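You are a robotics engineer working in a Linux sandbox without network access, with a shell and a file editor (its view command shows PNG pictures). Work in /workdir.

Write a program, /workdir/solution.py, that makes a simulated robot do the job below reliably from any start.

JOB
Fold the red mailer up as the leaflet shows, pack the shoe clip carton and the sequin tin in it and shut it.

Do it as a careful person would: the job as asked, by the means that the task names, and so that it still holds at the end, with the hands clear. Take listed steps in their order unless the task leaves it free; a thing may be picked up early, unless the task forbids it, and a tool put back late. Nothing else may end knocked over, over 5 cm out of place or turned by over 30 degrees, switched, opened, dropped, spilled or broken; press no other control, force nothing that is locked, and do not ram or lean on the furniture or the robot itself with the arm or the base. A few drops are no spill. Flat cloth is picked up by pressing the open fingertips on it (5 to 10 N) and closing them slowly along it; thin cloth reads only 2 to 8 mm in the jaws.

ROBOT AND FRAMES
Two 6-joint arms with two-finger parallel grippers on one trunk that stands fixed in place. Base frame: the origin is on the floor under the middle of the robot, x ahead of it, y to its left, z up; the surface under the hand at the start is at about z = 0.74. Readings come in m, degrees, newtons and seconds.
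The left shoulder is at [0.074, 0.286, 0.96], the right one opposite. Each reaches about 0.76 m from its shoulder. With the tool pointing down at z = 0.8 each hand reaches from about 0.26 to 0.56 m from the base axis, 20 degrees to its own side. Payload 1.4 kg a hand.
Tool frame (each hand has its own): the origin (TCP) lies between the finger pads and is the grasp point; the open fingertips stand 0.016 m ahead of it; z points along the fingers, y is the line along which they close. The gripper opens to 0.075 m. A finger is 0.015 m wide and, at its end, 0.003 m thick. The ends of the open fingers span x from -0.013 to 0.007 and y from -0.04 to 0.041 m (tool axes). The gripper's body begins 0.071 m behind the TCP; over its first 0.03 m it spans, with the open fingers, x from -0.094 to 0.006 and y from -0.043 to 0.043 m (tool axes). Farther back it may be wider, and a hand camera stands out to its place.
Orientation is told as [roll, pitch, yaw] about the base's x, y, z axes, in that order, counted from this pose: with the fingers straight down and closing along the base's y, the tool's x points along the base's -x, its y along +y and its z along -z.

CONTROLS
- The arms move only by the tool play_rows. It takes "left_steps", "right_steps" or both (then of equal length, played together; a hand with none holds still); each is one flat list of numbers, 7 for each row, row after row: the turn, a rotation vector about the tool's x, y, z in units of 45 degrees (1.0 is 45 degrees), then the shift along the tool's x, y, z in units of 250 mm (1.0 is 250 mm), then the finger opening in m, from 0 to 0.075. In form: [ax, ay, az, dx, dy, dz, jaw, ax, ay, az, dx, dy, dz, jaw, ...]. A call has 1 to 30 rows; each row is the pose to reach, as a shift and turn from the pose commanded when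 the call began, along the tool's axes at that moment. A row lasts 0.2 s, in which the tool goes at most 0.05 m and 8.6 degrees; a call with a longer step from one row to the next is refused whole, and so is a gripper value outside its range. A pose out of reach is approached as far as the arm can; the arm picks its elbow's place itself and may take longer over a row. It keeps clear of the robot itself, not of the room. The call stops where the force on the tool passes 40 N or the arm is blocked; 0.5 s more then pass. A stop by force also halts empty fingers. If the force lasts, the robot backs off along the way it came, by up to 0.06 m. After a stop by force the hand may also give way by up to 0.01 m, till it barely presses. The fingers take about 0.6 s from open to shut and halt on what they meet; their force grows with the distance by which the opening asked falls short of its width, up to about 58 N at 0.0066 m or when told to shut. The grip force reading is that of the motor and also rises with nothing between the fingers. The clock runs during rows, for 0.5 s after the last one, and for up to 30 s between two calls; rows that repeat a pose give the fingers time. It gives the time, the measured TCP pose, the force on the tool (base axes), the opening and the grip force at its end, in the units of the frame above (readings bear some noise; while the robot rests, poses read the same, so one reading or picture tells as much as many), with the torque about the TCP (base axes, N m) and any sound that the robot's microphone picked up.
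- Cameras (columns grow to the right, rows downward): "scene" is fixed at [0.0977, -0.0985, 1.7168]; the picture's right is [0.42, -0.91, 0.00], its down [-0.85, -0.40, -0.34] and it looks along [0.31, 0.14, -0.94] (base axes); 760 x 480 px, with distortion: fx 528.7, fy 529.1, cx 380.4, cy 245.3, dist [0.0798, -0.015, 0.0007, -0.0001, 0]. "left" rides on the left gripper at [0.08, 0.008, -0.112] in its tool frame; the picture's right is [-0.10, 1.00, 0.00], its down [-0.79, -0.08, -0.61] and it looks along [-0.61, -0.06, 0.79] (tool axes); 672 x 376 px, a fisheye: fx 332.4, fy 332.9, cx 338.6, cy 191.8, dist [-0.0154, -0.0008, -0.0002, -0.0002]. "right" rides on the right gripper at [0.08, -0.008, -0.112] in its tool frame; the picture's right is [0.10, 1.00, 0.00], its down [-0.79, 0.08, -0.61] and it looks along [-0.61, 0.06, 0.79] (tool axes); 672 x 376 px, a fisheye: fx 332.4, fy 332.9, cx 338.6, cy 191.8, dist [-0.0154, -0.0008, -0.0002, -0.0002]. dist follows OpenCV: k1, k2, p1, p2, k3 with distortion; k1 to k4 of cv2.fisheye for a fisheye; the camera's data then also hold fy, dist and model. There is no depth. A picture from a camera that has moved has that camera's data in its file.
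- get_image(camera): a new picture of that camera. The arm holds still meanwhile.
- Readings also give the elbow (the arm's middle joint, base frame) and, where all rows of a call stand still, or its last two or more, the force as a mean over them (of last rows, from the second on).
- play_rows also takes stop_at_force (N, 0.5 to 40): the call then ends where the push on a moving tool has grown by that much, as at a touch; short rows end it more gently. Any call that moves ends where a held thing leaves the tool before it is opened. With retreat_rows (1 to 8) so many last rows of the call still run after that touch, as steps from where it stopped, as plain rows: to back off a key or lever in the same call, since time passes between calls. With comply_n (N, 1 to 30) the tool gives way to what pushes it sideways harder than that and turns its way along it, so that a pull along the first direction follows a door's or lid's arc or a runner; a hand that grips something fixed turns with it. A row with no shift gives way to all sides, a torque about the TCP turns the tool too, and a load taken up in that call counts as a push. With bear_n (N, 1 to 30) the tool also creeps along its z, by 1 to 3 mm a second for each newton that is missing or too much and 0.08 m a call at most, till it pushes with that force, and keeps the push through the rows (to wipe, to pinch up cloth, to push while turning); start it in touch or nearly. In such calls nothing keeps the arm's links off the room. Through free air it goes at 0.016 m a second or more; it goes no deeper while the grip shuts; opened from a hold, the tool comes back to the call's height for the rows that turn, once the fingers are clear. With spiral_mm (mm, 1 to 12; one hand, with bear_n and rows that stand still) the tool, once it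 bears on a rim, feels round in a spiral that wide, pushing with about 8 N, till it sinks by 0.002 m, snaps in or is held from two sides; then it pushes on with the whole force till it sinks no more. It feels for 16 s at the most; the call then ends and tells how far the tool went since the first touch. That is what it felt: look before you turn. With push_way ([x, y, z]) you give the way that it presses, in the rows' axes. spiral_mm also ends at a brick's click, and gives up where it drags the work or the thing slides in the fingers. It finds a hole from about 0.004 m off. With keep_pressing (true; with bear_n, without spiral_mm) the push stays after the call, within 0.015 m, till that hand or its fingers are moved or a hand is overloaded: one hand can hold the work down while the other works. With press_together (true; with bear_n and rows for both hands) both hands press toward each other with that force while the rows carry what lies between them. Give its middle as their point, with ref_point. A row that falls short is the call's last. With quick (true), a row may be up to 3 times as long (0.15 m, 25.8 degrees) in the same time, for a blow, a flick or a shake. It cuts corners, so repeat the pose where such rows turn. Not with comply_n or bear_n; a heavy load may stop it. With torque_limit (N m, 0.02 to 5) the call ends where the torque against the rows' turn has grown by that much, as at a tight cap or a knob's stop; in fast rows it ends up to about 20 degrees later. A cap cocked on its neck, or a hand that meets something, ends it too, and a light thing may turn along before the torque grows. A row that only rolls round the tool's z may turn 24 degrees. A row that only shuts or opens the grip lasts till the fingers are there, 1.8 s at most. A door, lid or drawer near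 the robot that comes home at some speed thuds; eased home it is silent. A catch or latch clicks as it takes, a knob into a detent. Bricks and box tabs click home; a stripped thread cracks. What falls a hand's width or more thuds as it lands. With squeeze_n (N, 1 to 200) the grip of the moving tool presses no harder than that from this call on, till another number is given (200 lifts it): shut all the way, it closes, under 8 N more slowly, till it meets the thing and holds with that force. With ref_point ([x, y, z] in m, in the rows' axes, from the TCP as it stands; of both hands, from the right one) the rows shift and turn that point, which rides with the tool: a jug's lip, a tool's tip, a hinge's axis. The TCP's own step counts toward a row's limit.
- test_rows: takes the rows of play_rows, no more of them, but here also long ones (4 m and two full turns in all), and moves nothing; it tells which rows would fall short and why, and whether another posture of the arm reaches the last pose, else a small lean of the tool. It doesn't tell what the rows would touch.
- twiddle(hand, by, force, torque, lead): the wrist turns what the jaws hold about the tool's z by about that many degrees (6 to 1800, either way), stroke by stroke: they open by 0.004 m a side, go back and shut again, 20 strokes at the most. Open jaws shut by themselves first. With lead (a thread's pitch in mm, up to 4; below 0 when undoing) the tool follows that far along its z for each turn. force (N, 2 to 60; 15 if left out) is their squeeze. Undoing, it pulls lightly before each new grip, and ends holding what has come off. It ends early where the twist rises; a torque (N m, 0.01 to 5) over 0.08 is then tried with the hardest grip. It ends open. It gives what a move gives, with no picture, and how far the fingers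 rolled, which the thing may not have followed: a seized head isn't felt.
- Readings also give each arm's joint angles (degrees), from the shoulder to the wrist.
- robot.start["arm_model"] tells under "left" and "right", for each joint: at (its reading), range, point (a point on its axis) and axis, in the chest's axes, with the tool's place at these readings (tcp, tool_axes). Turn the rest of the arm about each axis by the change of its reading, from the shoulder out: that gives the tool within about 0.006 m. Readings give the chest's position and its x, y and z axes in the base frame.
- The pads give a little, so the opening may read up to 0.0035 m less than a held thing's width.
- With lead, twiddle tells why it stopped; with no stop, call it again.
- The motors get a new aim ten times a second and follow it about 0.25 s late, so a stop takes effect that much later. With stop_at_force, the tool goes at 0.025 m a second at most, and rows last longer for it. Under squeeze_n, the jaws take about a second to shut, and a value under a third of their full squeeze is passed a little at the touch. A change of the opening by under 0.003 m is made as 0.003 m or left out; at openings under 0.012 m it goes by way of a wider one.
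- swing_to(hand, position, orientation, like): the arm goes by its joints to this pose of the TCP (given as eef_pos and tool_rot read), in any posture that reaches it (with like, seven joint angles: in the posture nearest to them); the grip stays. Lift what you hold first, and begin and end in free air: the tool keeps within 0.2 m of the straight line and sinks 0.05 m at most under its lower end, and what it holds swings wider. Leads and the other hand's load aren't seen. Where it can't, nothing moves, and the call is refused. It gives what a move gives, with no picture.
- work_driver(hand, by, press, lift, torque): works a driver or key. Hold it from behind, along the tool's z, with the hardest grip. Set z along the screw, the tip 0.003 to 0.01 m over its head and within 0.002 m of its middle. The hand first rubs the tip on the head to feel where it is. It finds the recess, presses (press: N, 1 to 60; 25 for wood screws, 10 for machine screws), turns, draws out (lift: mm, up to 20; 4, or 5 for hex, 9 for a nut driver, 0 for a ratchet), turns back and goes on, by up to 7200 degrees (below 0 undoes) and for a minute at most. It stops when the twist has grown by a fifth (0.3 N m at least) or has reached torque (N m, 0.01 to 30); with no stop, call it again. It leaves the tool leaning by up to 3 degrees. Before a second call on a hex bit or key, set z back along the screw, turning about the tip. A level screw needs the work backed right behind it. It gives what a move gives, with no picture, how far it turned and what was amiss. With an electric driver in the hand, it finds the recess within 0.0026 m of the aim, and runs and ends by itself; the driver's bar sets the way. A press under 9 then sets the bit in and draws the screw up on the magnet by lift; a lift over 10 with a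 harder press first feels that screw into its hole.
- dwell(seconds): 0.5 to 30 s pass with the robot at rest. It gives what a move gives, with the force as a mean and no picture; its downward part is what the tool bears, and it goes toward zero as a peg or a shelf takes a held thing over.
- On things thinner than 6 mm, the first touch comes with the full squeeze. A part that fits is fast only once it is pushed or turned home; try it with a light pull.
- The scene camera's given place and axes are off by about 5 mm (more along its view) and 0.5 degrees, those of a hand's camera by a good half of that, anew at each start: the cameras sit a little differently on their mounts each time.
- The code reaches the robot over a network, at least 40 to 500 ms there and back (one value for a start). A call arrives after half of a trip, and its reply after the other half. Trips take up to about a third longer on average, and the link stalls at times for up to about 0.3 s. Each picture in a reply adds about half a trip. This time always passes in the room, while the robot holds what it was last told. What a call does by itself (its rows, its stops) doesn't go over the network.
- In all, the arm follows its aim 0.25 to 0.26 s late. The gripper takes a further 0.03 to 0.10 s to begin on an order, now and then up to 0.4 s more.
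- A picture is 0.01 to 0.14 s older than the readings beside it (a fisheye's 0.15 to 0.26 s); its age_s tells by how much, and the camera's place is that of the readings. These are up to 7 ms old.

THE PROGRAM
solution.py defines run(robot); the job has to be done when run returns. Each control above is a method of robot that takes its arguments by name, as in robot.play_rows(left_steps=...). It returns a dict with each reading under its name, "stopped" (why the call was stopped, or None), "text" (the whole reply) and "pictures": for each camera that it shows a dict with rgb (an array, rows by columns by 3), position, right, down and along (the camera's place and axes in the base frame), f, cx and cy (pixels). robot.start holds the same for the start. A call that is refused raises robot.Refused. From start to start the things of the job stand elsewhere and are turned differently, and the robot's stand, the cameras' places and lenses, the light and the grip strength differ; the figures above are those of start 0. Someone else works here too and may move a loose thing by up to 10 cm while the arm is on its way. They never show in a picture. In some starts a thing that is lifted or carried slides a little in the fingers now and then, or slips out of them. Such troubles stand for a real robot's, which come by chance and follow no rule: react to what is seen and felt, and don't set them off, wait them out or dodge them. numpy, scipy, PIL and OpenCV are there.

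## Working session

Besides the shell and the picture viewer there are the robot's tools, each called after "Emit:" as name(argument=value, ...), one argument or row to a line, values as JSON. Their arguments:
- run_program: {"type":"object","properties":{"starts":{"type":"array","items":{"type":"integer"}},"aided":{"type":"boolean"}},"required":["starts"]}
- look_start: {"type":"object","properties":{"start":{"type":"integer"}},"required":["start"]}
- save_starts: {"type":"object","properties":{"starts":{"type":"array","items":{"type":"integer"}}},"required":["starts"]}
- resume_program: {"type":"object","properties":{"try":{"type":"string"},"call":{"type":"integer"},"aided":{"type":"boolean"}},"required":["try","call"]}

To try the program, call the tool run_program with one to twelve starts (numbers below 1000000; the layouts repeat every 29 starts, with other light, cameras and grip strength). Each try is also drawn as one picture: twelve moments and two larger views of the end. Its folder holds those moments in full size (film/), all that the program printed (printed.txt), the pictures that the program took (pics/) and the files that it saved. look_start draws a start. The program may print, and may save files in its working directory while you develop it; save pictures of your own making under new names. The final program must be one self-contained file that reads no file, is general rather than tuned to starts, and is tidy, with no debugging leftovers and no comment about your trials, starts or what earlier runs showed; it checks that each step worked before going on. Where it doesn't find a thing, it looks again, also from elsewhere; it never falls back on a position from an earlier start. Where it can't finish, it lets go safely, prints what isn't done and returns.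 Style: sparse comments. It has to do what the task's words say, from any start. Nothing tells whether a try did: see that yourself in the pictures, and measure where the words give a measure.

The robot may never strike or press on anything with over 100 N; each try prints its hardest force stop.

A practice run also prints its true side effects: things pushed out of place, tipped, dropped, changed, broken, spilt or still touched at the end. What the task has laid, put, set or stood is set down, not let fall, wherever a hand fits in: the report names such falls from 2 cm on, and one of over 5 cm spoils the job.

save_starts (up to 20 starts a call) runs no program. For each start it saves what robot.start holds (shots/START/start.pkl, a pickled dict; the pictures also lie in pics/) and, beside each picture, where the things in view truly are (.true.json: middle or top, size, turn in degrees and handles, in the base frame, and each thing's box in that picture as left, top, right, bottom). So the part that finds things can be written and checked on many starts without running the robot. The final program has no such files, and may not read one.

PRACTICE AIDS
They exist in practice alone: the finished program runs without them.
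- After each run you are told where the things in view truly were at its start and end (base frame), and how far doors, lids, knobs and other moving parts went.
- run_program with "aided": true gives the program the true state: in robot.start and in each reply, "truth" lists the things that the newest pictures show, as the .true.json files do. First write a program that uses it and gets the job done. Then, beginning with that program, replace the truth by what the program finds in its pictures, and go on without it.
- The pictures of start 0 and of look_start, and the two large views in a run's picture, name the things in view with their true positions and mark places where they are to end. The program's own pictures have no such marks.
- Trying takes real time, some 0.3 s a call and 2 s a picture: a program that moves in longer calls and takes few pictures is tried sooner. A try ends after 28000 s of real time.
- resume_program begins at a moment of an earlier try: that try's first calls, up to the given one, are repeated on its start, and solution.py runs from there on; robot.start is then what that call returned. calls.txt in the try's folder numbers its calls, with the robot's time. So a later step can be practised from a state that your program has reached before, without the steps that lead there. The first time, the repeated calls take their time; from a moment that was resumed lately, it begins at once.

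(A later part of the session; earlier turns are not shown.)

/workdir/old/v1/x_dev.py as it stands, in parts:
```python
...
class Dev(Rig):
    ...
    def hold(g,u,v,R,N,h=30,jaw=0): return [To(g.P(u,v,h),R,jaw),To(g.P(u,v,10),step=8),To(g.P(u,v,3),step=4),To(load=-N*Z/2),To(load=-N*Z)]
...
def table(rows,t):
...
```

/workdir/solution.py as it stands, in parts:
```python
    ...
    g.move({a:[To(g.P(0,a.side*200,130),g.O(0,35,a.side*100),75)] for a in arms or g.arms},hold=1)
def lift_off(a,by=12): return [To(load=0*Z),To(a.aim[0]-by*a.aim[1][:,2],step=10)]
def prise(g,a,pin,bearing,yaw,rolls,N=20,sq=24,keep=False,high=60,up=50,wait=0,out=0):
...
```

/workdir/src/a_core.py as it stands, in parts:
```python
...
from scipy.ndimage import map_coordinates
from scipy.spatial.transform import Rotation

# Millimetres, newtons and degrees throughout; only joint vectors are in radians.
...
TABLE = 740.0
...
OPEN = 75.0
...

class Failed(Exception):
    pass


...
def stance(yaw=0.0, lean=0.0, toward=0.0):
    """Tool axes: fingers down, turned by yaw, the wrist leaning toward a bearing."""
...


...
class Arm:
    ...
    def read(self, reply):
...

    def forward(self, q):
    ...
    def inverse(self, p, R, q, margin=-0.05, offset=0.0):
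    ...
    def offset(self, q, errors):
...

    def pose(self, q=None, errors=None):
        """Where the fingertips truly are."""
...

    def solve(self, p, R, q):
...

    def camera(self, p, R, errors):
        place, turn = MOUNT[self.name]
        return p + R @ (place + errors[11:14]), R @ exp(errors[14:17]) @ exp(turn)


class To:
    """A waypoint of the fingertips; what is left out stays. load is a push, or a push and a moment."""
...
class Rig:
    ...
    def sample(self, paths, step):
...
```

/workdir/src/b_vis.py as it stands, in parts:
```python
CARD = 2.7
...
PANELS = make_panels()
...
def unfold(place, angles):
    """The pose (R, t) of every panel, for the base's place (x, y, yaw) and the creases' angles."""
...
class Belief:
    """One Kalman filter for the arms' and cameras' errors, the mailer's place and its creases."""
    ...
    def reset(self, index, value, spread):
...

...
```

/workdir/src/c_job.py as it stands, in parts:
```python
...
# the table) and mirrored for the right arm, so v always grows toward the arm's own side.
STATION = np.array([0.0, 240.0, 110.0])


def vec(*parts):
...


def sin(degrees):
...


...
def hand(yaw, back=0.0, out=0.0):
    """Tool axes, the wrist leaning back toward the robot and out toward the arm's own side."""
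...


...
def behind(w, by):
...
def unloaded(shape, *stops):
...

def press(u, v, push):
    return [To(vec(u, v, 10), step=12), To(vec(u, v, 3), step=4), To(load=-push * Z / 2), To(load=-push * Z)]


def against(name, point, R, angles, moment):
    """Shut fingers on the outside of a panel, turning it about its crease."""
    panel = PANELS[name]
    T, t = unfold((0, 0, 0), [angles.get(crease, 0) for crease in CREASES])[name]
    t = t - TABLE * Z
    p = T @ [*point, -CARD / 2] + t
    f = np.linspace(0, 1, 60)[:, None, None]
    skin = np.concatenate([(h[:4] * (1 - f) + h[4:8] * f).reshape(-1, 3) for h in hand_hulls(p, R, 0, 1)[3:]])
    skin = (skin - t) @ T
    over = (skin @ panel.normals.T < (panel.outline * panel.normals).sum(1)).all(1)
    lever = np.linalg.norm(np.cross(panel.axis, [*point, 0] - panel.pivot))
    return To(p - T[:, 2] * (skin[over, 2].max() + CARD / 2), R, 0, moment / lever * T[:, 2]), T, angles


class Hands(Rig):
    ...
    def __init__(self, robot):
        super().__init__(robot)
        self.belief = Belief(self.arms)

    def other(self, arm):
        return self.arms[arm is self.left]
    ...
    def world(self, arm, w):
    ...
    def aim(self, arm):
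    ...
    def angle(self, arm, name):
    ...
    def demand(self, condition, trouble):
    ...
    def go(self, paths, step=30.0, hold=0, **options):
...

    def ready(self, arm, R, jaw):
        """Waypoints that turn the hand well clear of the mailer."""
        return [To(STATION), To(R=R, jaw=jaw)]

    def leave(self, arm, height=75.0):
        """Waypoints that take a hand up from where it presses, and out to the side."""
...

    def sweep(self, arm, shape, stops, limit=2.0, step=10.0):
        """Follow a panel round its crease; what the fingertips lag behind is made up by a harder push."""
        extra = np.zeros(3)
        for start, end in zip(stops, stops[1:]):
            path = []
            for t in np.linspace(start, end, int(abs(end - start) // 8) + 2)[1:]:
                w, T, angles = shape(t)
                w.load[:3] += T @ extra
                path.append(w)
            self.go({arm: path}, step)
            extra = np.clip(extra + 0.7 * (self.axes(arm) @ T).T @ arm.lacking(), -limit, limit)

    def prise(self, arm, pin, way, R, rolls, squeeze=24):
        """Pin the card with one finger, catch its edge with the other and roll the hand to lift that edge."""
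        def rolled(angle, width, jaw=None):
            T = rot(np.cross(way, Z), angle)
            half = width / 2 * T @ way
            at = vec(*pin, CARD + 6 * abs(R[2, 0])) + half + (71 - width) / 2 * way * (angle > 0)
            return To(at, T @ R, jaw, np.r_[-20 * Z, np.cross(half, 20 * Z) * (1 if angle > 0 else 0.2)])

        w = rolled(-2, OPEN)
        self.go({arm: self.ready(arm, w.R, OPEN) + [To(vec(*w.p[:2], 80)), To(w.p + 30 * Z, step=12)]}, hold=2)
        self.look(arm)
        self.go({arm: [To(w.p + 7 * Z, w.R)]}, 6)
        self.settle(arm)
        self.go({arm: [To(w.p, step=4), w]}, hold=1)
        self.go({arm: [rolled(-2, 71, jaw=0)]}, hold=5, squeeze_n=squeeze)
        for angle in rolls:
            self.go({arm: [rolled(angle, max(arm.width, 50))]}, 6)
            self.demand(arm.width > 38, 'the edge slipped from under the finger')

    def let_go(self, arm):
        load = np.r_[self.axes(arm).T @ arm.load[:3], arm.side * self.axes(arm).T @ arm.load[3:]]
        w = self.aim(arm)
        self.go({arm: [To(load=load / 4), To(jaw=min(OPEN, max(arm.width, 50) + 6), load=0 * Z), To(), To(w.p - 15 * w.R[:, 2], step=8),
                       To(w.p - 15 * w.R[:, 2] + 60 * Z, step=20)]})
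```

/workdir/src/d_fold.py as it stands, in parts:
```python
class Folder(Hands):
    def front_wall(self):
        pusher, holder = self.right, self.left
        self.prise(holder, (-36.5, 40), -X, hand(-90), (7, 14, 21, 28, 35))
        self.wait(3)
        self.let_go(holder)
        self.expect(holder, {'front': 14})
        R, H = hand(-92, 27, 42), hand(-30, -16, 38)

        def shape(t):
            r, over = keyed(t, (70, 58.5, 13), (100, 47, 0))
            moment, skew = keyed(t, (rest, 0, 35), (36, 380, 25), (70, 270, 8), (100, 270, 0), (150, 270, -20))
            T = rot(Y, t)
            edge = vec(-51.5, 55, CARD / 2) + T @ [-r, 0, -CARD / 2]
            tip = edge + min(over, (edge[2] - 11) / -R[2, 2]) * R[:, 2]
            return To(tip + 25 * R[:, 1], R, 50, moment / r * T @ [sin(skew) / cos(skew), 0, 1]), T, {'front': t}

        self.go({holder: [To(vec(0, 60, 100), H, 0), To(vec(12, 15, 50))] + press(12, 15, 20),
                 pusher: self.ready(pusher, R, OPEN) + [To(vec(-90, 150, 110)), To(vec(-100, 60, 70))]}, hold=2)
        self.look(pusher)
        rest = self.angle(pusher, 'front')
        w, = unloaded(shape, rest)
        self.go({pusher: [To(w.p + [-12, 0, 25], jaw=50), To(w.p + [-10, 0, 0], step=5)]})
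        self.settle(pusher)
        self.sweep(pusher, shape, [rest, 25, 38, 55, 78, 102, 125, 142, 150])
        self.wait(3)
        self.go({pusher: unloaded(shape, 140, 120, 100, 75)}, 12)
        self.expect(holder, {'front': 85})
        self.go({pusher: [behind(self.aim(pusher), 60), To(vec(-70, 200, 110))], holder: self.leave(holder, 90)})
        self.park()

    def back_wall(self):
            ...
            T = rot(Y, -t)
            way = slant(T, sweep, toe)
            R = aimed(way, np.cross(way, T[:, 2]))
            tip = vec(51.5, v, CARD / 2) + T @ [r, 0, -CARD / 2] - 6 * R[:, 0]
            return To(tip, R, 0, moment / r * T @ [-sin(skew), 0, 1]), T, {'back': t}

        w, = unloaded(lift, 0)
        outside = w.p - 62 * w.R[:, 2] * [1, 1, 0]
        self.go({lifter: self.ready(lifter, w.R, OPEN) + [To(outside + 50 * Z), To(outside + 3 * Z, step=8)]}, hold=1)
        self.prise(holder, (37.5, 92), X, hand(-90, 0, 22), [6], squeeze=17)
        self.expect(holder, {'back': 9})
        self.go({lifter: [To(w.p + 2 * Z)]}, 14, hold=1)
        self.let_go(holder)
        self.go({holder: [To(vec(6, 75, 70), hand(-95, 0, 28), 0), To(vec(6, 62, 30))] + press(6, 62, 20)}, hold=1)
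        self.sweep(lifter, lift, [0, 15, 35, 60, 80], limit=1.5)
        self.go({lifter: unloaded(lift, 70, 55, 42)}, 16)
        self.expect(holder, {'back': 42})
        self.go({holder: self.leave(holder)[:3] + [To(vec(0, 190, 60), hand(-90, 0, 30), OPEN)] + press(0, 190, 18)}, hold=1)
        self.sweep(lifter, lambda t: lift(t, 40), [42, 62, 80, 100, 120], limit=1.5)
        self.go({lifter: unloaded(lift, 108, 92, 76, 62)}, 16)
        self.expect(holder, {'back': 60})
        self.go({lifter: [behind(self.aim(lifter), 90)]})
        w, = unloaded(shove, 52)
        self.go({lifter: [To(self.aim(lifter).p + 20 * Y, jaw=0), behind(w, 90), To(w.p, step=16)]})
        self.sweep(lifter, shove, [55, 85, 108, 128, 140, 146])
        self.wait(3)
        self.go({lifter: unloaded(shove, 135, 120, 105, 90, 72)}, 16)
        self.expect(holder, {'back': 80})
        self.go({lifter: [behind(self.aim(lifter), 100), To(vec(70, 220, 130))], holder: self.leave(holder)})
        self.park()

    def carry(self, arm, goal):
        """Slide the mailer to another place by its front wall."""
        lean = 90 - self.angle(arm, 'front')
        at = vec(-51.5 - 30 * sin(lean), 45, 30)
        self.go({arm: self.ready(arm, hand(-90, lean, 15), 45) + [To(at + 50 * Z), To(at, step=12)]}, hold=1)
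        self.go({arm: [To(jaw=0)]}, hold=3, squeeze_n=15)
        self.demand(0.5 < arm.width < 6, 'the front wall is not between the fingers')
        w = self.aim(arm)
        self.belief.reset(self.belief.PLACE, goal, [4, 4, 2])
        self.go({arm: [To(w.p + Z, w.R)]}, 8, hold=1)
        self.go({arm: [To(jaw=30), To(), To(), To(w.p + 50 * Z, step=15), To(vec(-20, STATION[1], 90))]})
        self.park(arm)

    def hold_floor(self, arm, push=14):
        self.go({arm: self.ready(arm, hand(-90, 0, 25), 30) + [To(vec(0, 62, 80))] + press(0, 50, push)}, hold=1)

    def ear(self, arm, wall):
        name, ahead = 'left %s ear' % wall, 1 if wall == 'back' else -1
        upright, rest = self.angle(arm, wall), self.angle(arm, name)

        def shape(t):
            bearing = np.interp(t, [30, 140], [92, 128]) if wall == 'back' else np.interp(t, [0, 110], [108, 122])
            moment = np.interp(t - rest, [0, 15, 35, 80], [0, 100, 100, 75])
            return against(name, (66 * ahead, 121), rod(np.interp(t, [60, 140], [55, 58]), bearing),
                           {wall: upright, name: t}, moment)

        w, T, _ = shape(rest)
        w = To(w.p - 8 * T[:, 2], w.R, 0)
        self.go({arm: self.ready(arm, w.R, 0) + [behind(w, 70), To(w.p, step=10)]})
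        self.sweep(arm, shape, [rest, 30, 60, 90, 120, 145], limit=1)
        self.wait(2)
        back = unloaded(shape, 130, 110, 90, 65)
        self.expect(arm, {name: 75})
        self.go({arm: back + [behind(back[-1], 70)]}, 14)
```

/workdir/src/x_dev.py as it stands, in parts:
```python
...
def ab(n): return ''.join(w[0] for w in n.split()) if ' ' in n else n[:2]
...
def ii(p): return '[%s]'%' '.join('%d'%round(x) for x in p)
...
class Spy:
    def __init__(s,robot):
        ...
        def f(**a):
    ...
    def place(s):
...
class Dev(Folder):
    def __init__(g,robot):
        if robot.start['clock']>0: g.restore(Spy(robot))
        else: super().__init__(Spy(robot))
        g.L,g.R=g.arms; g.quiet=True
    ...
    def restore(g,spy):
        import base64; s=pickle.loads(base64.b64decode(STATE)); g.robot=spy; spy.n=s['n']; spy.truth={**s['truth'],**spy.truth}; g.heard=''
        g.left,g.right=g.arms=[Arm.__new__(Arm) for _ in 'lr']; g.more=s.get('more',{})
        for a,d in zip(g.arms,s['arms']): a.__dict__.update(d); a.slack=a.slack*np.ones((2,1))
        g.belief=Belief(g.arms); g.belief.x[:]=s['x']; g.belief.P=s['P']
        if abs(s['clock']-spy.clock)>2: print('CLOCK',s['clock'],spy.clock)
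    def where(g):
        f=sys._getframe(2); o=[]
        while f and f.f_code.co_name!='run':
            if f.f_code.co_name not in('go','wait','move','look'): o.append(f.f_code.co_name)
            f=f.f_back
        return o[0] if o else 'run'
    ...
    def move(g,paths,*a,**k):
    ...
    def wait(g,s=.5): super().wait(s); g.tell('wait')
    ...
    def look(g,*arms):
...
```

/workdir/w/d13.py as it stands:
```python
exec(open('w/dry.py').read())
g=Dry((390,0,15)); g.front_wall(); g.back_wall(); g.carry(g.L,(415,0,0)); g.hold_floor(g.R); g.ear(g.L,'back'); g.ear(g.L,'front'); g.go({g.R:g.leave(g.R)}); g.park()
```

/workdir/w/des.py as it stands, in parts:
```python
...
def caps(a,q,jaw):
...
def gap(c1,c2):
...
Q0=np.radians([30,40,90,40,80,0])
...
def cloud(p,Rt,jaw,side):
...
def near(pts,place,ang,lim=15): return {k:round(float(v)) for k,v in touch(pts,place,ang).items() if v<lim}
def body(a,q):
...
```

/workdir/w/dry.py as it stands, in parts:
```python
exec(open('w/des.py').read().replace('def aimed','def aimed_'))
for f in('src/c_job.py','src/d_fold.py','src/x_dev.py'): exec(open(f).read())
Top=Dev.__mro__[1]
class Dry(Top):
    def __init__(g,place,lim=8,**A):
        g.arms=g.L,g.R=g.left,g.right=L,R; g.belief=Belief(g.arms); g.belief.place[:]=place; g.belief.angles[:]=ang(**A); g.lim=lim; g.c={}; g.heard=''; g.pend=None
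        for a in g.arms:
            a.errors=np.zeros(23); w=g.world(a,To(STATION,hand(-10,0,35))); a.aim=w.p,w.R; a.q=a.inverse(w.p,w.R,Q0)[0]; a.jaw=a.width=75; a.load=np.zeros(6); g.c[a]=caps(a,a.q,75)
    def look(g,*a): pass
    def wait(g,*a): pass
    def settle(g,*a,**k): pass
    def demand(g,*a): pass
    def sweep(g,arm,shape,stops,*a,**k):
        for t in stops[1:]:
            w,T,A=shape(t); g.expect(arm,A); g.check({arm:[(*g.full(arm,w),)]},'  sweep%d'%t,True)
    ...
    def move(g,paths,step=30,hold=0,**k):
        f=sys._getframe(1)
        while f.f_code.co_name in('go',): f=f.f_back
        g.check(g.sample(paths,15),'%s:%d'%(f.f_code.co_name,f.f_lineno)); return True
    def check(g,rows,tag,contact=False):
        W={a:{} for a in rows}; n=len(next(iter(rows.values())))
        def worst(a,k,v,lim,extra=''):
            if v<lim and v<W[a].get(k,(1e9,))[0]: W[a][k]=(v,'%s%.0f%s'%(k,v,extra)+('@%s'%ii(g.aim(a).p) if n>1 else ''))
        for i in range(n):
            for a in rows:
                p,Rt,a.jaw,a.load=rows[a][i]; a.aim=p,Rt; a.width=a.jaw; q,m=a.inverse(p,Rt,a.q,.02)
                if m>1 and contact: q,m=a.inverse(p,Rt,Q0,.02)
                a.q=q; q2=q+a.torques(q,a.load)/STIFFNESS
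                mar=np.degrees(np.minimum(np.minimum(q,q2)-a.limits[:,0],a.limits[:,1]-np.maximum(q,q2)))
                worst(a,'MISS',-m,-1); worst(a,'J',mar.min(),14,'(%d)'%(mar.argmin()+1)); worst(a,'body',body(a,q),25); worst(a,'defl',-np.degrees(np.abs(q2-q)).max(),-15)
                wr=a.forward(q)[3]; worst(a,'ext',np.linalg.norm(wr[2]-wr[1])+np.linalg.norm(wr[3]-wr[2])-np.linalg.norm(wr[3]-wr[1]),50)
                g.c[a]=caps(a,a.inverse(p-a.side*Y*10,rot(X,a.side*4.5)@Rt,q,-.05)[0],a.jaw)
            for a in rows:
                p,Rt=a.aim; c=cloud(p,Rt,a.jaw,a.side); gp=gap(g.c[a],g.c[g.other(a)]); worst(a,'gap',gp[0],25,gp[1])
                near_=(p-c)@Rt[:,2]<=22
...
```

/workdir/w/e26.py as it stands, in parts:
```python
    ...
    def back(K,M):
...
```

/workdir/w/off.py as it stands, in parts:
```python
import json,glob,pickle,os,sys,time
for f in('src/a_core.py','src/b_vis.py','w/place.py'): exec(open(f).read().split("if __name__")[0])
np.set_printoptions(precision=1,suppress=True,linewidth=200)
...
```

```bash
cd /workdir; python - <<'E'
import re
s=open('src/a_core.py').read()
s=s.replace('''from scipy.spatial.transform import Rotation
''','''from scipy.spatial.distance import cdist
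from scipy.spatial.transform import Rotation
''')
s=s.replace('''

class Failed(Exception):''','''HOME = np.radians([30, 40, 90, 40, 80, 0])


def make_balls():
    """An arm as rows of: link (hand, wrist, wrist, forearm), centre, side of the jaws it rides on, radius."""
    rods = [(0, (-3, -33, -86), (-3, 33, -86), 0, 10), (0, (-84, -33, -86), (-84, 33, -86), 0, 10),
            (0, (-44, 0, -115), (-44, 0, -170), 0, 29), (0, (82, 2, -137), (82, 10, -137), 0, 16),
            (0, (0, 0, -132), (70, 6, -132), 0, 9), (1, (1, 5, 35), (42, 6, 31), 0, 34),
            (2, (79, -2, -85), (78, 0, -55), 0, 26), (2, (5, -11, -5), (-20, 22, 20), 0, 38),
            (2, (0, 0, 0), (63, 10, -15), 0, 18), (3, (17, -30, 45), (230, 10, 15), 0, 30)]
    for s in (-1, 1):
        rods += [(0, (2, s, -3), (0, 14 * s, -70), s, 4), (0, (-2, s, -4), (-70, 12 * s, -62), s, 4),
                 (0, (-10, 4 * s, -22), (-35, 14 * s, -66), s, 5), (0, (-4, 34 * s, -86), (-84, 34 * s, -86), 0, 10)]
    return np.array([(link, *p, s, r) for link, a, b, s, r in rods
                     for p in np.linspace(a, b, int(np.linalg.norm(np.subtract(a, b)) / max(r, 10)) + 2)])


BALLS = make_balls()


class Failed(Exception):''')
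s=s.replace('''    def camera(self, p, R, errors):
        place''','''    def balls(self, q, jaw):
        p, R, axes, points = self.forward(q + self.offset(q, self.errors))
        s, d = self.side, (points[3] - points[2]) / np.linalg.norm(points[3] - points[2])
        frames = np.array([R * [1, s, 1]] + [np.c_[x, y, z] for x, y, z in (
            (s * axes[4], np.cross(axes[4], R[:, 2]), -R[:, 2]),
            (s * axes[4], s * axes[3], s * np.cross(axes[4], axes[3])), (d, s * axes[3], np.cross(d, axes[3])))])
        link = BALLS[:, 0].astype(int)
        local = BALLS[:, 1:4] + BALLS[:, 4:5] * jaw / 2 * Y
        return np.einsum('nij,nj->ni', frames[link], local) + np.array([p, *points[[5, 3, 2]]])[link] + self.pose(q)[0] - p

    def camera(self, p, R, errors):
        place''')
open('src/a_core.py','w').write(s)

s=open('src/c_job.py').read()
s=s.replace('''STATION = np.array([0.0, 240.0, 110.0])
''','')
a=s.index('    def ready(self'); b=s.index('    def sweep(')
s=s[:a]+'''    def room(self, arm, postures, jaws):
        """For each posture, the least gap between the arm and everything else."""
        P = np.array([arm.balls(q, jaw) for q, jaw in zip(postures, jaws)])
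        x, y, z = np.moveaxis(P, -1, 0)
        other = self.other(arm)
        beside = cdist(P.reshape(-1, 3), other.balls(other.q, other.width)) - BALLS[:, 5]
        gaps = [z - TABLE, x - np.where(np.abs(y) < 140, 192, 178), beside.min(1).reshape(x.shape) - 10,
                np.maximum(z - TABLE - 260, 665 - x), np.maximum(z - TABLE - 100, np.minimum(y + 370, 999)).clip(470 - x)]
        for name, (R, t) in unfold(self.belief.place, self.belief.angles).items():
            panel, local = PANELS[name], (P - t) @ R
            outside = (local @ panel.normals.T - (panel.outline * panel.normals).sum(1)).max(-1)
            gaps.append(np.hypot(outside.clip(0), local[..., 2]) - CARD / 2)
        for centre, radius in self.clutter.values():
            gaps.append(np.maximum(np.hypot(x - centre[0], y - centre[1]) - radius, z - TABLE - 20))
        return (np.min(gaps, 0) - BALLS[:, 5]).min(1)

    def route(self, arm, goal, jaw):
        """Postures and openings that lead to a goal with room to spare."""
        ends, jaws = (arm.q, goal), (arm.jaw, jaw)
        tight, tips = self.room(arm, ends, jaws), [arm.pose(q) for q in ends]
        random, best = np.random.default_rng(0), (-np.inf,)
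        for attempt in range(150):
            size = min(attempt, 25) * 6
            stops = [ends[0]]
            for q, (p, R) in zip(ends, tips):
                shift = random.uniform([-0.5, -0.3, 0, 0], [0.5, 1, 1, 0.7]) * size
                via = arm.solve(p + shift[:3] * [1, arm.side, 1] - shift[3] * R[:, 2], R, q)[0]
                stops.append(via + random.normal(0, size / 1000, 6) * (attempt % 2))
            stops = np.clip(stops + [goal], arm.limits[:, 0] + 0.05, arm.limits[:, 1] - 0.05)
            legs = [np.linspace(a, b, int(np.ceil((np.abs(b - a) / [0.05, 0.05, 0.05, 0.1, 0.1, 0.12]).max())) + 1)[1:]
                    for a, b in zip(stops, stops[1:])]
            path = np.concatenate(legs + [[goal]])
            openings = np.where(np.arange(len(path)) < len(legs[0]) + len(legs[1]) // 2, *jaws)
            far = cdist([arm.forward(q)[0] for q in path], [arm.forward(q)[0] for q in ends])
            spare = (self.room(arm, path, openings) - (tight - 2 + far / 5).min(1).clip(None, 24)).min()
            best = max(best, (spare, -attempt, path, openings))
            if best[0] > -attempt / 20:
                break
        self.demand(best[0] > -12, 'no free way for the %s arm' % arm.name)
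        return best[2:]

    def travel(self, arm, w, hold=0):
        w = self.world(arm, w)
        goal, miss = arm.solve(w.p, w.R, HOME)
        self.demand(miss < 25, 'a place is out of the %s arm\\'s reach' % arm.name)
        path = [To(*arm.pose(q), jaw) for q, jaw in zip(*self.route(arm, goal, arm.jaw if w.jaw is None else w.jaw))]
        self.demand(self.move({arm: path}, 36, hold), 'a move was cut short')
        self.learn(arm, 0.15 * (hold > 1), 0.3)

    def lift_off(self, arm, height=20.0):
        """Waypoints that take a hand up from where it presses."""
        p = self.aim(arm).p
        return [To(load=0 * Z), To(p + 8 * Z, step=8), To(p + height * Z)]

    def park(self, *arms):
        for arm in arms or self.arms:
            p = self.axes(arm).T @ (vec(390, 270 * arm.side, TABLE + 120) - np.r_[self.belief.place[:2], TABLE])
            self.travel(arm, To(p, hand(-10 - self.belief.place[2] * arm.side, 0, 30), OPEN))

'''+s[b:]
s=s.replace('''        self.belief = Belief(self.arms)
''','''        self.belief = Belief(self.arms)
        self.clutter = {}
''')
s=s.replace('''        self.go({arm: self.ready(arm, w.R, OPEN) + [To(vec(*w.p[:2], 80)), To(w.p + 30 * Z, step=12)]}, hold=2)
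''','''        self.travel(arm, To(w.p + 45 * Z, w.R, OPEN))
        self.go({arm: [To(w.p + 30 * Z, step=12)]}, hold=2)
''')
s=s.replace('''To(), To(w.p - 15 * w.R[:, 2], step=8),
                       To(w.p - 15 * w.R[:, 2] + 60 * Z, step=20)]})''','''To(),
                       To(w.p - 15 * w.R[:, 2], step=8), To(w.p - 25 * w.R[:, 2] + 10 * Z)]})''')
open('src/c_job.py','w').write(s)

s=open('src/d_fold.py').read()
a=s.index("        self.go({holder: [To(vec(0, 60, 100)"); b=s.index("        self.look(pusher)")
s=s[:a]+'''        self.travel(holder, To(vec(12, 15, 30), H, 0))
        self.go({holder: press(12, 15, 20)})
        rest = self.angle(pusher, 'front')
        w, = unloaded(shape, rest)
        self.travel(pusher, To(w.p + [-10, 0, 45], R, OPEN), hold=2)
'''+s[b:]
s=s.replace("self.go({pusher: [behind(self.aim(pusher), 60), To(vec(-70, 200, 110))], holder: self.leave(holder, 90)})\n        self.park()","self.go({pusher: [behind(self.aim(pusher), 50)], holder: self.lift_off(holder)})")
s=s.replace("self.go({lifter: self.ready(lifter, w.R, OPEN) + [To(outside + 50 * Z), To(outside + 3 * Z, step=8)]}, hold=1)","self.travel(lifter, To(outside + 25 * Z, w.R, OPEN))\n        self.go({lifter: [To(outside + 3 * Z)]}, 8, hold=1)")
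s=s.replace("self.go({holder: [To(vec(6, 75, 70), hand(-95, 0, 28), 0), To(vec(6, 62, 30))] + press(6, 62, 20)}, hold=1)","self.hold(holder, 6, 62, hand(-95, 0, 28), 0, 20)")
s=s.replace("self.go({holder: self.leave(holder)[:3] + [To(vec(0, 190, 60), hand(-90, 0, 30), OPEN)] + press(0, 190, 18)}, hold=1)","self.go({holder: self.lift_off(holder)})\n        self.hold(holder, 0, 190, hand(-90, 0, 30), OPEN, 18)")
s=s.replace("self.go({lifter: [To(self.aim(lifter).p + 20 * Y, jaw=0), behind(w, 90), To(w.p, step=16)]})","self.travel(lifter, behind(w, 70))\n        self.go({lifter: [w]}, 16)")
s=s.replace("self.go({lifter: [behind(self.aim(lifter), 100), To(vec(70, 220, 130))], holder: self.leave(holder)})\n        self.park()","self.go({lifter: [behind(self.aim(lifter), 80)], holder: self.lift_off(holder)})")
s=s.replace("self.go({arm: self.ready(arm, hand(-90, lean, 15), 45) + [To(at + 50 * Z), To(at, step=12)]}, hold=1)","self.travel(arm, To(at + 45 * Z, hand(-90, lean, 15), 45))\n        self.go({arm: [To(at)]}, 12, hold=1)")
s=s.replace("To(w.p + 50 * Z, step=15), To(vec(-20, STATION[1], 90))]})\n        self.park(arm)","To(w.p + 45 * Z, step=15)]})")
a=s.index("    def hold_floor"); b=s.index("    def ear(")
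s=s[:a]+s[b:]
s=s.replace("self.go({arm: self.ready(arm, w.R, 0) + [behind(w, 70), To(w.p, step=10)]})","self.travel(arm, behind(w, 40))\n        self.go({arm: [w]}, 10)")
s=s.replace("behind(back[-1], 70)]","behind(back[-1], 40)]")
s=s.replace("        self.travel(holder, To(vec(12, 15, 30), H, 0))\n        self.go({holder: press(12, 15, 20)})\n","        self.hold(holder, 12, 15, hand(-30, -16, 38), 0, 20)\n").replace("R, H = hand(-92, 27, 42), hand(-30, -16, 38)","R = hand(-92, 27, 42)")
open('src/d_fold.py','w').write(s)

s=open('src/c_job.py').read()
a=s.index("def press("); b=s.index("def against(")
s=s[:a]+s[b:]
s=s.replace('''    def lift_off(''','''    def hold(self, arm, u, v, R, jaw, push):
        """Press the card down on the table."""
        self.travel(arm, To(vec(u, v, 25), R, jaw))
        self.go({arm: [To(vec(u, v, 10), step=8), To(vec(u, v, 3), step=4), To(load=-push * Z / 2), To(load=-push * Z)]}, hold=1)

    def lift_off(''')
open('src/c_job.py','w').write(s)

s=open('src/x_dev.py').read()
s=s.replace("g.more=s.get('more',{})","g.more=s.get('more',{}); g.clutter=g.more.setdefault('clutter',{})")
s=s.replace("else: super().__init__(Spy(robot))","else: super().__init__(Spy(robot)); g.more={'clutter':g.clutter}")
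s=s.replace("not in('go','wait','move','look')","not in('go','wait','move','look','tell')")
open('src/x_dev.py','w').write(s)

s=open('w/dry.py').read()
s=s.replace("w=g.world(a,To(STATION,hand(-10,0,35))); a.aim=w.p,w.R; a.q=a.inverse(w.p,w.R,Q0)[0];","w=To(vec(390,270*a.side,860),stance(-10*a.side,30,90*a.side)); a.aim=w.p,w.R; a.q=a.inverse(w.p,w.R,Q0)[0]; a.lead=np.zeros(6);").replace("g.pend=None","g.clutter={}")
s=s.replace("    def look(g,*a): pass","""    def look(g,*a): pass
    def learn(g,*a): pass
    def route(g,a,goal,jaw):
        t=time.time(); r=super().route(a,goal,jaw); f=sys._getframe(2)
        if f.f_code.co_name=='hold': f=f.f_back
        m=g.room(a,r[0],r[1]); print('  route %s:%d %s n%d t%.1f room %.0f..%.0f..%.0f'%(f.f_code.co_name,f.f_lineno,a.name[0],len(m),time.time()-t,m[0],m.min(),m[-1])) if time.time()-t>.8 or m.min()<5 else 0; return r""")
s=s.replace("def demand(g,*a): pass","def demand(g,c,t):\n        if not c and 'finger' not in t: print('DEMAND',t)")
s=s.replace("p,Rt,a.jaw,a.load=rows[a][i]; a.aim=p,Rt; a.width=a.jaw; q,m=a.inverse(p,Rt,a.q,.02)","p,Rt,a.jaw,a.load=rows[a][i]; a.aim=p,Rt; a.width=a.jaw; q,m=a.solve(p,Rt,a.q)").replace("q,m=a.inverse(p,Rt,Q0,.02)","q,m=a.solve(p,Rt,Q0)")
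s=s.replace("in('go',):","in('go','hold'):").replace("        g.check(g.sample(paths,15),","        if f.f_code.co_name=='travel':\n            for a,p in paths.items():\n                a.aim=p[-1].p,p[-1].R; a.q=a.solve(*a.aim,HOME)[0]; a.jaw=a.width=p[-1].jaw; g.c[a]=caps(a,a.q,a.jaw)\n            return True\n        g.check(g.sample(paths,15),")
open('w/dry.py','w').write(s)
E
cat > w/d14.py <<'E'
exec(open('w/dry.py').read())
g=Dry((390,0,15)); g.front_wall(); g.back_wall(); g.carry(g.L,(415,0,0)); g.hold(g.R,0,50,hand(-90,0,25),30,14); g.ear(g.L,'back'); g.ear(g.L,'front'); g.go({g.R:g.lift_off(g.R)}); g.park()
E
time python w/d14.py
```

```text
  route prise:186 l n23 t0.1 room 40..-47..-47
prise:191 l tip-fr1@[-74 40 1]
prise:192 l tip-fr0
prise:194 l tip-fr1@[-72 40 4]
prise:194 l J10(4) ext37
let_go:200 l J3(4)@[-53 40 48] ext28@[-53 40 48]
  route front_wall:23 r n22 t0.0 room 34..-82..-82
front_wall:27 r body-3@[-97 51 48]
  sweep25 r body12 fr5
  sweep38 r body18 fr5
  sweep55 r fr6
  sweep78 r fr6
back_wall:62 l table8@[127 101 42]
  route prise:186 r n30 t0.1 room -68..-68..42
prise:187 r ext46@[75 92 41]
prise:189 r ext49@[75 92 22]
prise:191 r tip-ba3@[75 92 4] tip-ro0@[75 92 4] tip-rw2@[75 92 4]
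prise:192 r tip-rbe0
prise:194 r tip-rbe1@[73 92 6]
back_wall:65 l lbe7@[143 76 41] table7@[158 51 41] lw0@[151 63 41] tip-lw0@[143 76 41] lid3@[158 51 41] tip-li1@[158 51 41]
let_go:200 r tip-rbe0@[73 92 8] tip-ba3@[73 92 8] tip-ro0@[73 92 8]
  sweep15 l lid7 lw0
  sweep35 l lw0
  sweep60 l lid1 tu7 lw0
  sweep80 l lid1 tu3 lw0
back_wall:69 l lw0@[81 49 105] tu0@[89 48 102] lid0@[105 46 95] tip-li0@[97 47 99]
back_wall:72 r tip-ri0@[0 190 3]
  sweep62 l lid1 tu6 lw0
  sweep80 l lid1 tu3 lw0
  sweep100 l lid7 lw3
  sweep120 l body17 lw5
back_wall:74 l lw0@[27 57 110] tu0@[3 60 104] tip-li0@[12 59 109] tip-tu0@[12 59 109] lid5@[27 57 110] tip-lw0@[27 57 110]
back_wall:76 l lw0@[68 66 113] tip-li1@[68 66 113] tip-lw0@[68 66 113]
  route back_wall:78 l n32 t0.2 room 5..5..19
back_wall:79 l ext48@[135 108 95]
  sweep85 l lid4 lw4
back_wall:84 r tip-ri0@[0 190 3]
  route carry:90 l n19 t0.0 room 12..-57..-57
carry:92 l fr0 tip-fr0
carry:96 l fr0@[-54 45 31] tip-fr0@[-54 45 31]
  route <module>:2 r n15 t0.2 room 23..-11..-11
<module>:2 r gap-37l4b/l4@[0 50 10]
  route ear:111 l n16 t0.0 room -21..-21..21
ear:117 l lbe0@[25 64 21] tip-lbe0@[25 64 21]
  sweep145 l fr4 lfe2
ear:117 l lfe0@[-21 68 19] tip-lfe0@[-21 68 19]
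  route park:163 r n26 t0.3 room -1..-1..36
real	0m4.195s
user	0m4.079s
sys	0m0.097s
```

```bash
cd /workdir; python - <<'E'
s=open('src/c_job.py').read()
s=s.replace("gaps = [z - TABLE, x - np.where(np.abs(y) < 140, 192, 178), beside.min(1).reshape(x.shape) - 10,\n                np.maximum(z - TABLE - 260, 665 - x), np.maximum(z - TABLE - 100, np.minimum(y + 370, 999)).clip(470 - x)]",
"trunk = x - np.where(np.abs(y) < 140, 188, 174) + 999 * (BALLS[:, 0] == 3)\n        gaps = [z - TABLE, trunk, beside.min(1).reshape(x.shape) - 10,\n                np.maximum(z - TABLE - 260, 665 - x), np.max([z - TABLE - 100, 380 - np.abs(y), 480 - x], 0)]")
open('src/c_job.py','w').write(s)
s=open('src/d_fold.py').read()
s=s.replace("holder: self.lift_off(holder)})\n\n","holder: self.lift_off(holder)})\n        self.park()\n\n").replace("To(w.p + 45 * Z, step=15)]})","To(w.p + 45 * Z, step=15)]})\n        self.park(arm)")
open('src/d_fold.py','w').write(s)
E
time python w/d14.py | grep -v "sweep\|tip-"
```

```text
prise:195 l J10(4) ext37
let_go:201 l J3(4)@[-53 40 48] ext28@[-53 40 48]
  route front_wall:23 r n22 t0.0 room 46..-3..-3
front_wall:27 r body-3@[-97 51 48]
back_wall:63 l table8@[127 101 42]
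prise:188 r ext46@[75 92 41]
prise:190 r ext49@[75 92 22]
  route back_wall:79 l n35 t4.2 room 31..10..13
back_wall:80 l ext48@[135 108 95]
  route <module>:2 r n20 t0.1 room 42..-5..-5
  route park:164 r n20 t0.1 room -3..-3..45
real	0m7.301s
user	0m7.377s
sys	0m0.087s
```

```bash
cd /workdir; cat >> w/dry.py <<'E'
def why(g,a,w,n=4):
    w=g.world(a,w); q,m=a.solve(w.p,w.R,HOME); c=cloud(w.p,w.R,w.jaw,a.side)
    print('miss%.0f q%s room%.0f body%.0f'%(m,ii(np.degrees(q)),g.room(a,[q],[w.jaw])[0],body(a,q)),{ab(k) if k not in('base','table') else k:v for k,v in near(c,g.belief.place,g.belief.angles,25).items()},'gap%.0f%s'%gap(caps(a,q,w.jaw),g.c[g.other(a)]))
E
cat > w/d14.py <<'E'
exec(open('w/dry.py').read())
g=Dry((415,0,0),fr=85,ba=79)
for H in (-90,0,25),(-90,0,35),(-90,10,25),(-70,0,25),(-45,0,25),(0,0,25),(0,10,25):
  for z in 25,3: why(g,g.R,To(vec(0,50,z),hand(*H),30))
E
python w/d14.py
```

```text
miss0 q[31 39 98 28 69 -57] room-1 body164 {'base': 20, 'rw': 24, 'table': 22} gap235rackC/slope
miss0 q[31 42 99 25 69 -57] room-6 body164 {'base': 0, 'fr': 15, 'ba': 21, 'li': 21, 'rfe': 16, 'rbe': 21, 'rw': 20, 'table': 0} gap236rackC/slope
miss0 q[27 37 105 19 59 -58] room1 body169 {'base': 19, 'fr': 23, 'rfe': 24, 'rw': 23, 'table': 22} gap255rackC/slope
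miss0 q[27 40 106 16 59 -58] room-6 body169 {'base': 0, 'fr': 16, 'ba': 22, 'li': 21, 'rfe': 13, 'rbe': 18, 'rw': 20, 'table': 0} gap256rackC/slope
miss0 q[33 34 110 14 75 -56] room17 body124 {'base': 17, 'fr': 16, 'rfe': 16, 'table': 19} gap235rackC/slope
miss0 q[33 37 111 9 75 -56] room-5 body124 {'base': 0, 'fr': 3, 'rfe': 3, 'table': -3} gap236rackC/slope
miss0 q[30 42 94 31 68 -38] room-17 body179 {'base': 17, 'li': 1, 'tu': 16, 'rw': 20, 'table': 20} gap230rackA/slope
miss0 q[30 44 95 27 68 -38] room-22 body179 {'base': 0, 'fr': 19, 'ba': 15, 'li': 0, 'rfe': 20, 'rbe': 21, 'ro': 22, 'rw': 16, 'table': -2} gap231rackA/slope
miss0 q[28 44 91 33 68 -15] room-17 body169 {'base': 15, 'ba': 12, 'li': 0, 'tu': 9, 'rbe': 23, 'rw': 0, 'table': 18} gap243rackA/slope
miss0 q[28 47 92 29 68 -15] room-20 body169 {'base': 0, 'ba': 0, 'li': 0, 'tu': 14, 'rbe': 12, 'ro': 16, 'rw': 2, 'table': -4} gap245rackA/slope
miss0 q[23 46 91 32 67 26] room-10 body129 {'base': 15, 'ba': 4, 'li': 0, 'tu': 10, 'rbe': 1, 'rw': 0, 'table': 17} gap283rackA/slope
miss0 q[23 49 91 29 67 26] room-8 body129 {'base': 0, 'ba': 0, 'li': 0, 'tu': 15, 'rbe': 0, 'ro': 13, 'rw': 0, 'table': -5} gap285rackA/slope
miss0 q[25 39 104 17 72 26] room-11 body109 {'base': 14, 'ba': 13, 'li': 0, 'tu': 14, 'rbe': 12, 'rw': 0, 'table': 16} gap282rackA/slope
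miss0 q[25 42 104 14 72 26] room-11 body109 {'base': 0, 'ba': 3, 'li': 0, 'rbe': 0, 'ro': 13, 'rw': 0, 'table': -6} gap284rackA/slope
```

```bash
cd /workdir; python - <<'E'
s=open('src/d_fold.py').read()
a=s.index("    def carry("); b=s.index("    def ear(")
s=s[:a]+'''    def grip_front(self, arm):
        lean = 90 - self.angle(arm, 'front')
        at = vec(-51.5 - 30 * sin(lean), 45, 30)
        self.travel(arm, To(at + 45 * Z, hand(-90, lean, 20), 45))
        self.go({arm: [To(at)]}, 12, hold=1)
        self.settle(arm)
        self.go({arm: [To(jaw=0)]}, hold=3, squeeze_n=25)
        self.demand(0.5 < arm.width < 6, 'the front wall is not between the fingers')

    def carry(self, arm, goal):
        """Slide the mailer to another place by the wall in the hand."""
        w = self.aim(arm)
        self.belief.reset(self.belief.PLACE, goal, [4, 4, 2])
        self.go({arm: [To(w.p + Z, w.R)]}, 8, hold=1)
        self.go({arm: [To(w.p, load=-5 * Z)]}, 8, hold=1)

    def release(self, arm, jaw=35):
        self.go({arm: [To(load=0 * Z), To(jaw=jaw), To(), To(), behind(self.aim(arm), 45)]}, 15)
        self.park(arm)

'''+s[b:]
open('src/d_fold.py','w').write(s)
E
cat > w/d14.py <<'E'
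exec(open('w/dry.py').read())
g=Dry((377,3,18),fr=85,ba=79,lfe=-11,rfe=-11)
g.grip_front(g.R); g.carry(g.R,(415,0,0)); g.ear(g.L,'back'); g.ear(g.L,'front'); g.park(g.L); g.release(g.R)
E
python w/d14.py
cat > w/e36.py <<'E'
def run(robot):
    g=Dev(robot); L,R=g.arms
    g.look(L,R,None); g.quiet=False
    g.grip_front(R); g.carry(R,(415,0,0)); g.look(L)
    g.ear(L,'back'); g.ear(L,'front'); g.park(L); g.look(L); g.release(R); g.look(None)
E
./mk w/e36.py 051 93
```

```text
grip_front:94 r fr0 tip-fr0
carry:101 r fr0@[-54 45 31] tip-fr0@[-61 49 31]
carry:102 r fr0 tip-fr0
ear:126 l lbe0@[25 64 21] tip-lbe0@[25 64 21]
ear:121 l body14@[-96 135 28]
  sweep145 l fr4 lfe2
ear:126 l lfe0@[-21 68 19] tip-lfe0@[-21 68 19]
release:105 r fr0@[-54 45 30] tip-fr0@[-54 45 30]
```

Emit:
resume_program(
  try="runs/051_start9",
  call=93,
  aided=true,
)

```text
start 9: the program crashed; ended at 216 s after 7 calls; force stops 0; side effects: mailer front is still touched; picture: runs/053_start9/film.png
truly, at the start (base frame, m): red mailer middle [0.381, 0.036, 0.741], turned -85.0 degrees; shoe clip carton middle [0.395, -0.337, 0.748], turned -159.0 degrees; red mailer inside top [0.385, 0.037, 0.743], turned -85.0 degrees; sequin tin middle [0.462, 0.338, 0.748], turned -87.0 degrees; red mailer right front ear middle [0.311, -0.078, 0.741], turned to -0.0 degrees (shut 90.0, open 0.0); red mailer right outer wall middle [0.391, -0.081, 0.741], turned to -0.0 degrees (shut 90.0, open 0.0); red mailer right wall top middle [0.394, -0.114, 0.741], turned to -0.0 degrees (shut 90.0, open 0.0); red mailer front wall middle [0.301, 0.029, 0.741], turned to 0.0 degrees (shut 90.0, open 0.0); red mailer right inner wall middle [0.397, -0.146, 0.741], turned to -0.0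 degrees (shut 90.0, open 0.0); red mailer right back ear middle [0.47, -0.064, 0.741], turned to 0.0 degrees (shut 90.0, open 0.0); red mailer left front ear middle [0.293, 0.137, 0.741], turned to -0.0 degrees (shut 90.0, open 0.0); red mailer left outer wall middle [0.371, 0.154, 0.741], turned to -0.0 degrees (shut 90.0, open 0.0); red mailer left wall top middle [0.368, 0.187, 0.741], turned to -0.0 degrees (shut 90.0, open 0.0); red mailer left inner wall middle [0.365, 0.219, 0.741], turned to -0.0 degrees (shut 90.0, open 0.0); red mailer back wall middle [0.462, 0.043, 0.741], turned to -0.0 degrees (shut 90.0, open 0.0); red mailer left back ear middle [0.451, 0.15, 0.741], turned to 0.0 degrees (shut 90.0, open 0.0)
truly, at the end (base frame, m): red mailer middle [0.377, 0.003, 0.741], turned -72.0 degrees; shoe clip carton middle [0.395, -0.337, 0.748], turned -159.0 degrees; red mailer inside top [0.38, 0.004, 0.743], turned -72.0 degrees; sequin tin middle [0.462, 0.338, 0.748], turned -87.0 degrees; red mailer front wall middle [0.325, -0.013, 0.771], turned to 84.6 degrees (shut 90.0, open 0.0); red mailer right front ear middle [0.353, -0.116, 0.769], turned to -11.3 degrees (shut 90.0, open 0.0); red mailer right outer wall middle [0.412, -0.109, 0.742], turned to 0.0 degrees (shut 90.0, open 0.0); red mailer right wall top middle [0.422, -0.141, 0.742], turned to -0.2 degrees (shut 90.0, open 0.0); red mailer back wall middle [0.431, 0.021, 0.771], turned to 79.3 degrees (shut 90.0, open 0.0); red mailer right back ear middle [0.464, -0.082, 0.769], turned to -1.1 degrees (shut 90.0, open 0.0); red mailer left lid wing middle [0.414, 0.118, 0.849], turned to 1.3 degrees (shut 90.0, open 0.0); red mailer left inner wall middle [0.321, 0.177, 0.742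], turned to -0.1 degrees (shut 90.0, open 0.0); red mailer right inner wall middle [0.432, -0.171, 0.742], turned to 0.3 degrees (shut 90.0, open 0.0); red mailer right lid wing middle [0.474, -0.069, 0.849], turned to 1.2 degrees (shut 90.0, open 0.0); red mailer lid middle [0.444, 0.025, 0.849], turned to 0.9 degrees (shut 90.0, open 0.0); red mailer left wall top middle [0.331, 0.147, 0.742], turned to 0.1 degrees (shut 90.0, open 0.0)
truly, parts that move: red mailer right front ear turns from 90 (shut) to 0 (open) degrees: -0 at the start, -11.3 to -0 on the way, -11.3 at the end; red mailer right outer wall turns from 90 (shut) to 0 (open) degrees: -0 at the start, -0.1 to -0 on the way, 0 at the end; red mailer right wall top turns from 90 (shut) to 0 (open) degrees: -0 at the start, -0.2 to -0 on the way, -0.2 at the end; red mailer front wall turns from 90 (shut) to 0 (open) degrees: 0 at the start, 0 to 85.2 on the way, 84.6 at the end; red mailer right inner wall turns from 90 (shut) to 0 (open) degrees: -0 at the start, -0 to 0.3 on the way, 0.3 at the end; red mailer right back ear turns from 90 (shut) to 0 (open) degrees: 0 at the start, -1.1 to 0 on the way, -1.1 at the end; red mailer left front ear turns from 90 (shut) to 0 (open) degrees: -0 at the start, -11.3 to -0 on the way, -11.3 at the end; red mailer left outer wall turns from 90 (shut) to 0 (open) degrees: -0 at the start, -0 to -0 on the way, 0 at the end
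#96 look [250 267][276 282][328 335] off[ 1.9 -7.5 -0.1] | fr85 ba79 lfe-11 rfe-11 box[377 3 18 0] 
#97 travel r[-54 45 75]e[-3 -1 -2] |  
#98 grip_front r[-54 45 30]e[-1 0 -2] |  
#99 settle r[-54 45 30]e[0 1 -1] |  
#100 grip_front r[-54 45 30]e[-1 -1 -1] w9.9 |  
Traceback (most recent call last):
  File "solution.py", line 1047, in run
    g.grip_front(R); g.carry(R,(415,0,0)); g.look(L)
    ~~~~~~~~~~~~^^^
  File "solution.py", line 937, in grip_front
    self.demand(0.5 < arm.width < 6, 'the front wall is not between the fingers')
    ~~~~~~~~~~~^^^^^^^^^^^^^^^^^^^^^^^^^^^^^^^^^^^^^^^^^^^^^^^^^^^^^^^^^^^^^^^^^^
  File "solution.py", line 735, in demand
    raise Failed(trouble)
<run_path>.Failed: the front wall is not between the fingers
```

```bash
cd /workdir; python - <<'E'
s=open('src/c_job.py').read()
s=s.replace('''    def sweep(''','''    def shut(self, arm, squeeze):
        self.go({arm: [To(jaw=0)]}, hold=5, squeeze_n=squeeze)
        for _ in range(4):
            width = arm.width
            self.wait()
            if width - arm.width < 0.5:
                break
        return arm.width

    def sweep(''')
open('src/c_job.py','w').write(s)
s=open('src/d_fold.py').read()
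s=s.replace('''        self.go({arm: [To(jaw=0)]}, hold=3, squeeze_n=25)
        self.demand(0.5 < arm.width < 6,''','''        self.demand(self.shut(arm, 25) < 6,''')
open('src/d_fold.py','w').write(s)
s=open('src/x_dev.py').read()
s+='''    def demand(g,c,t):
        if not c:
            print('DEMAND',t,g.robot.text[-300:] if 'short' in t else '')
            if 'short' in t or getattr(g,'strict',False): raise Failed(t)
'''
open('src/x_dev.py','w').write(s)
E
cat > w/e36.py <<'E'
def run(robot):
    g=Dev(robot); L,R=g.arms; g.quiet=False
    print(g.shut(R,25)); g.carry(R,(415,0,0)); g.look(L)
    g.ear(L,'back'); g.ear(L,'front'); g.park(L); g.look(L); g.release(R); g.look(None)
E
./mk w/e36.py 053 99
```

```text
(no output)
```

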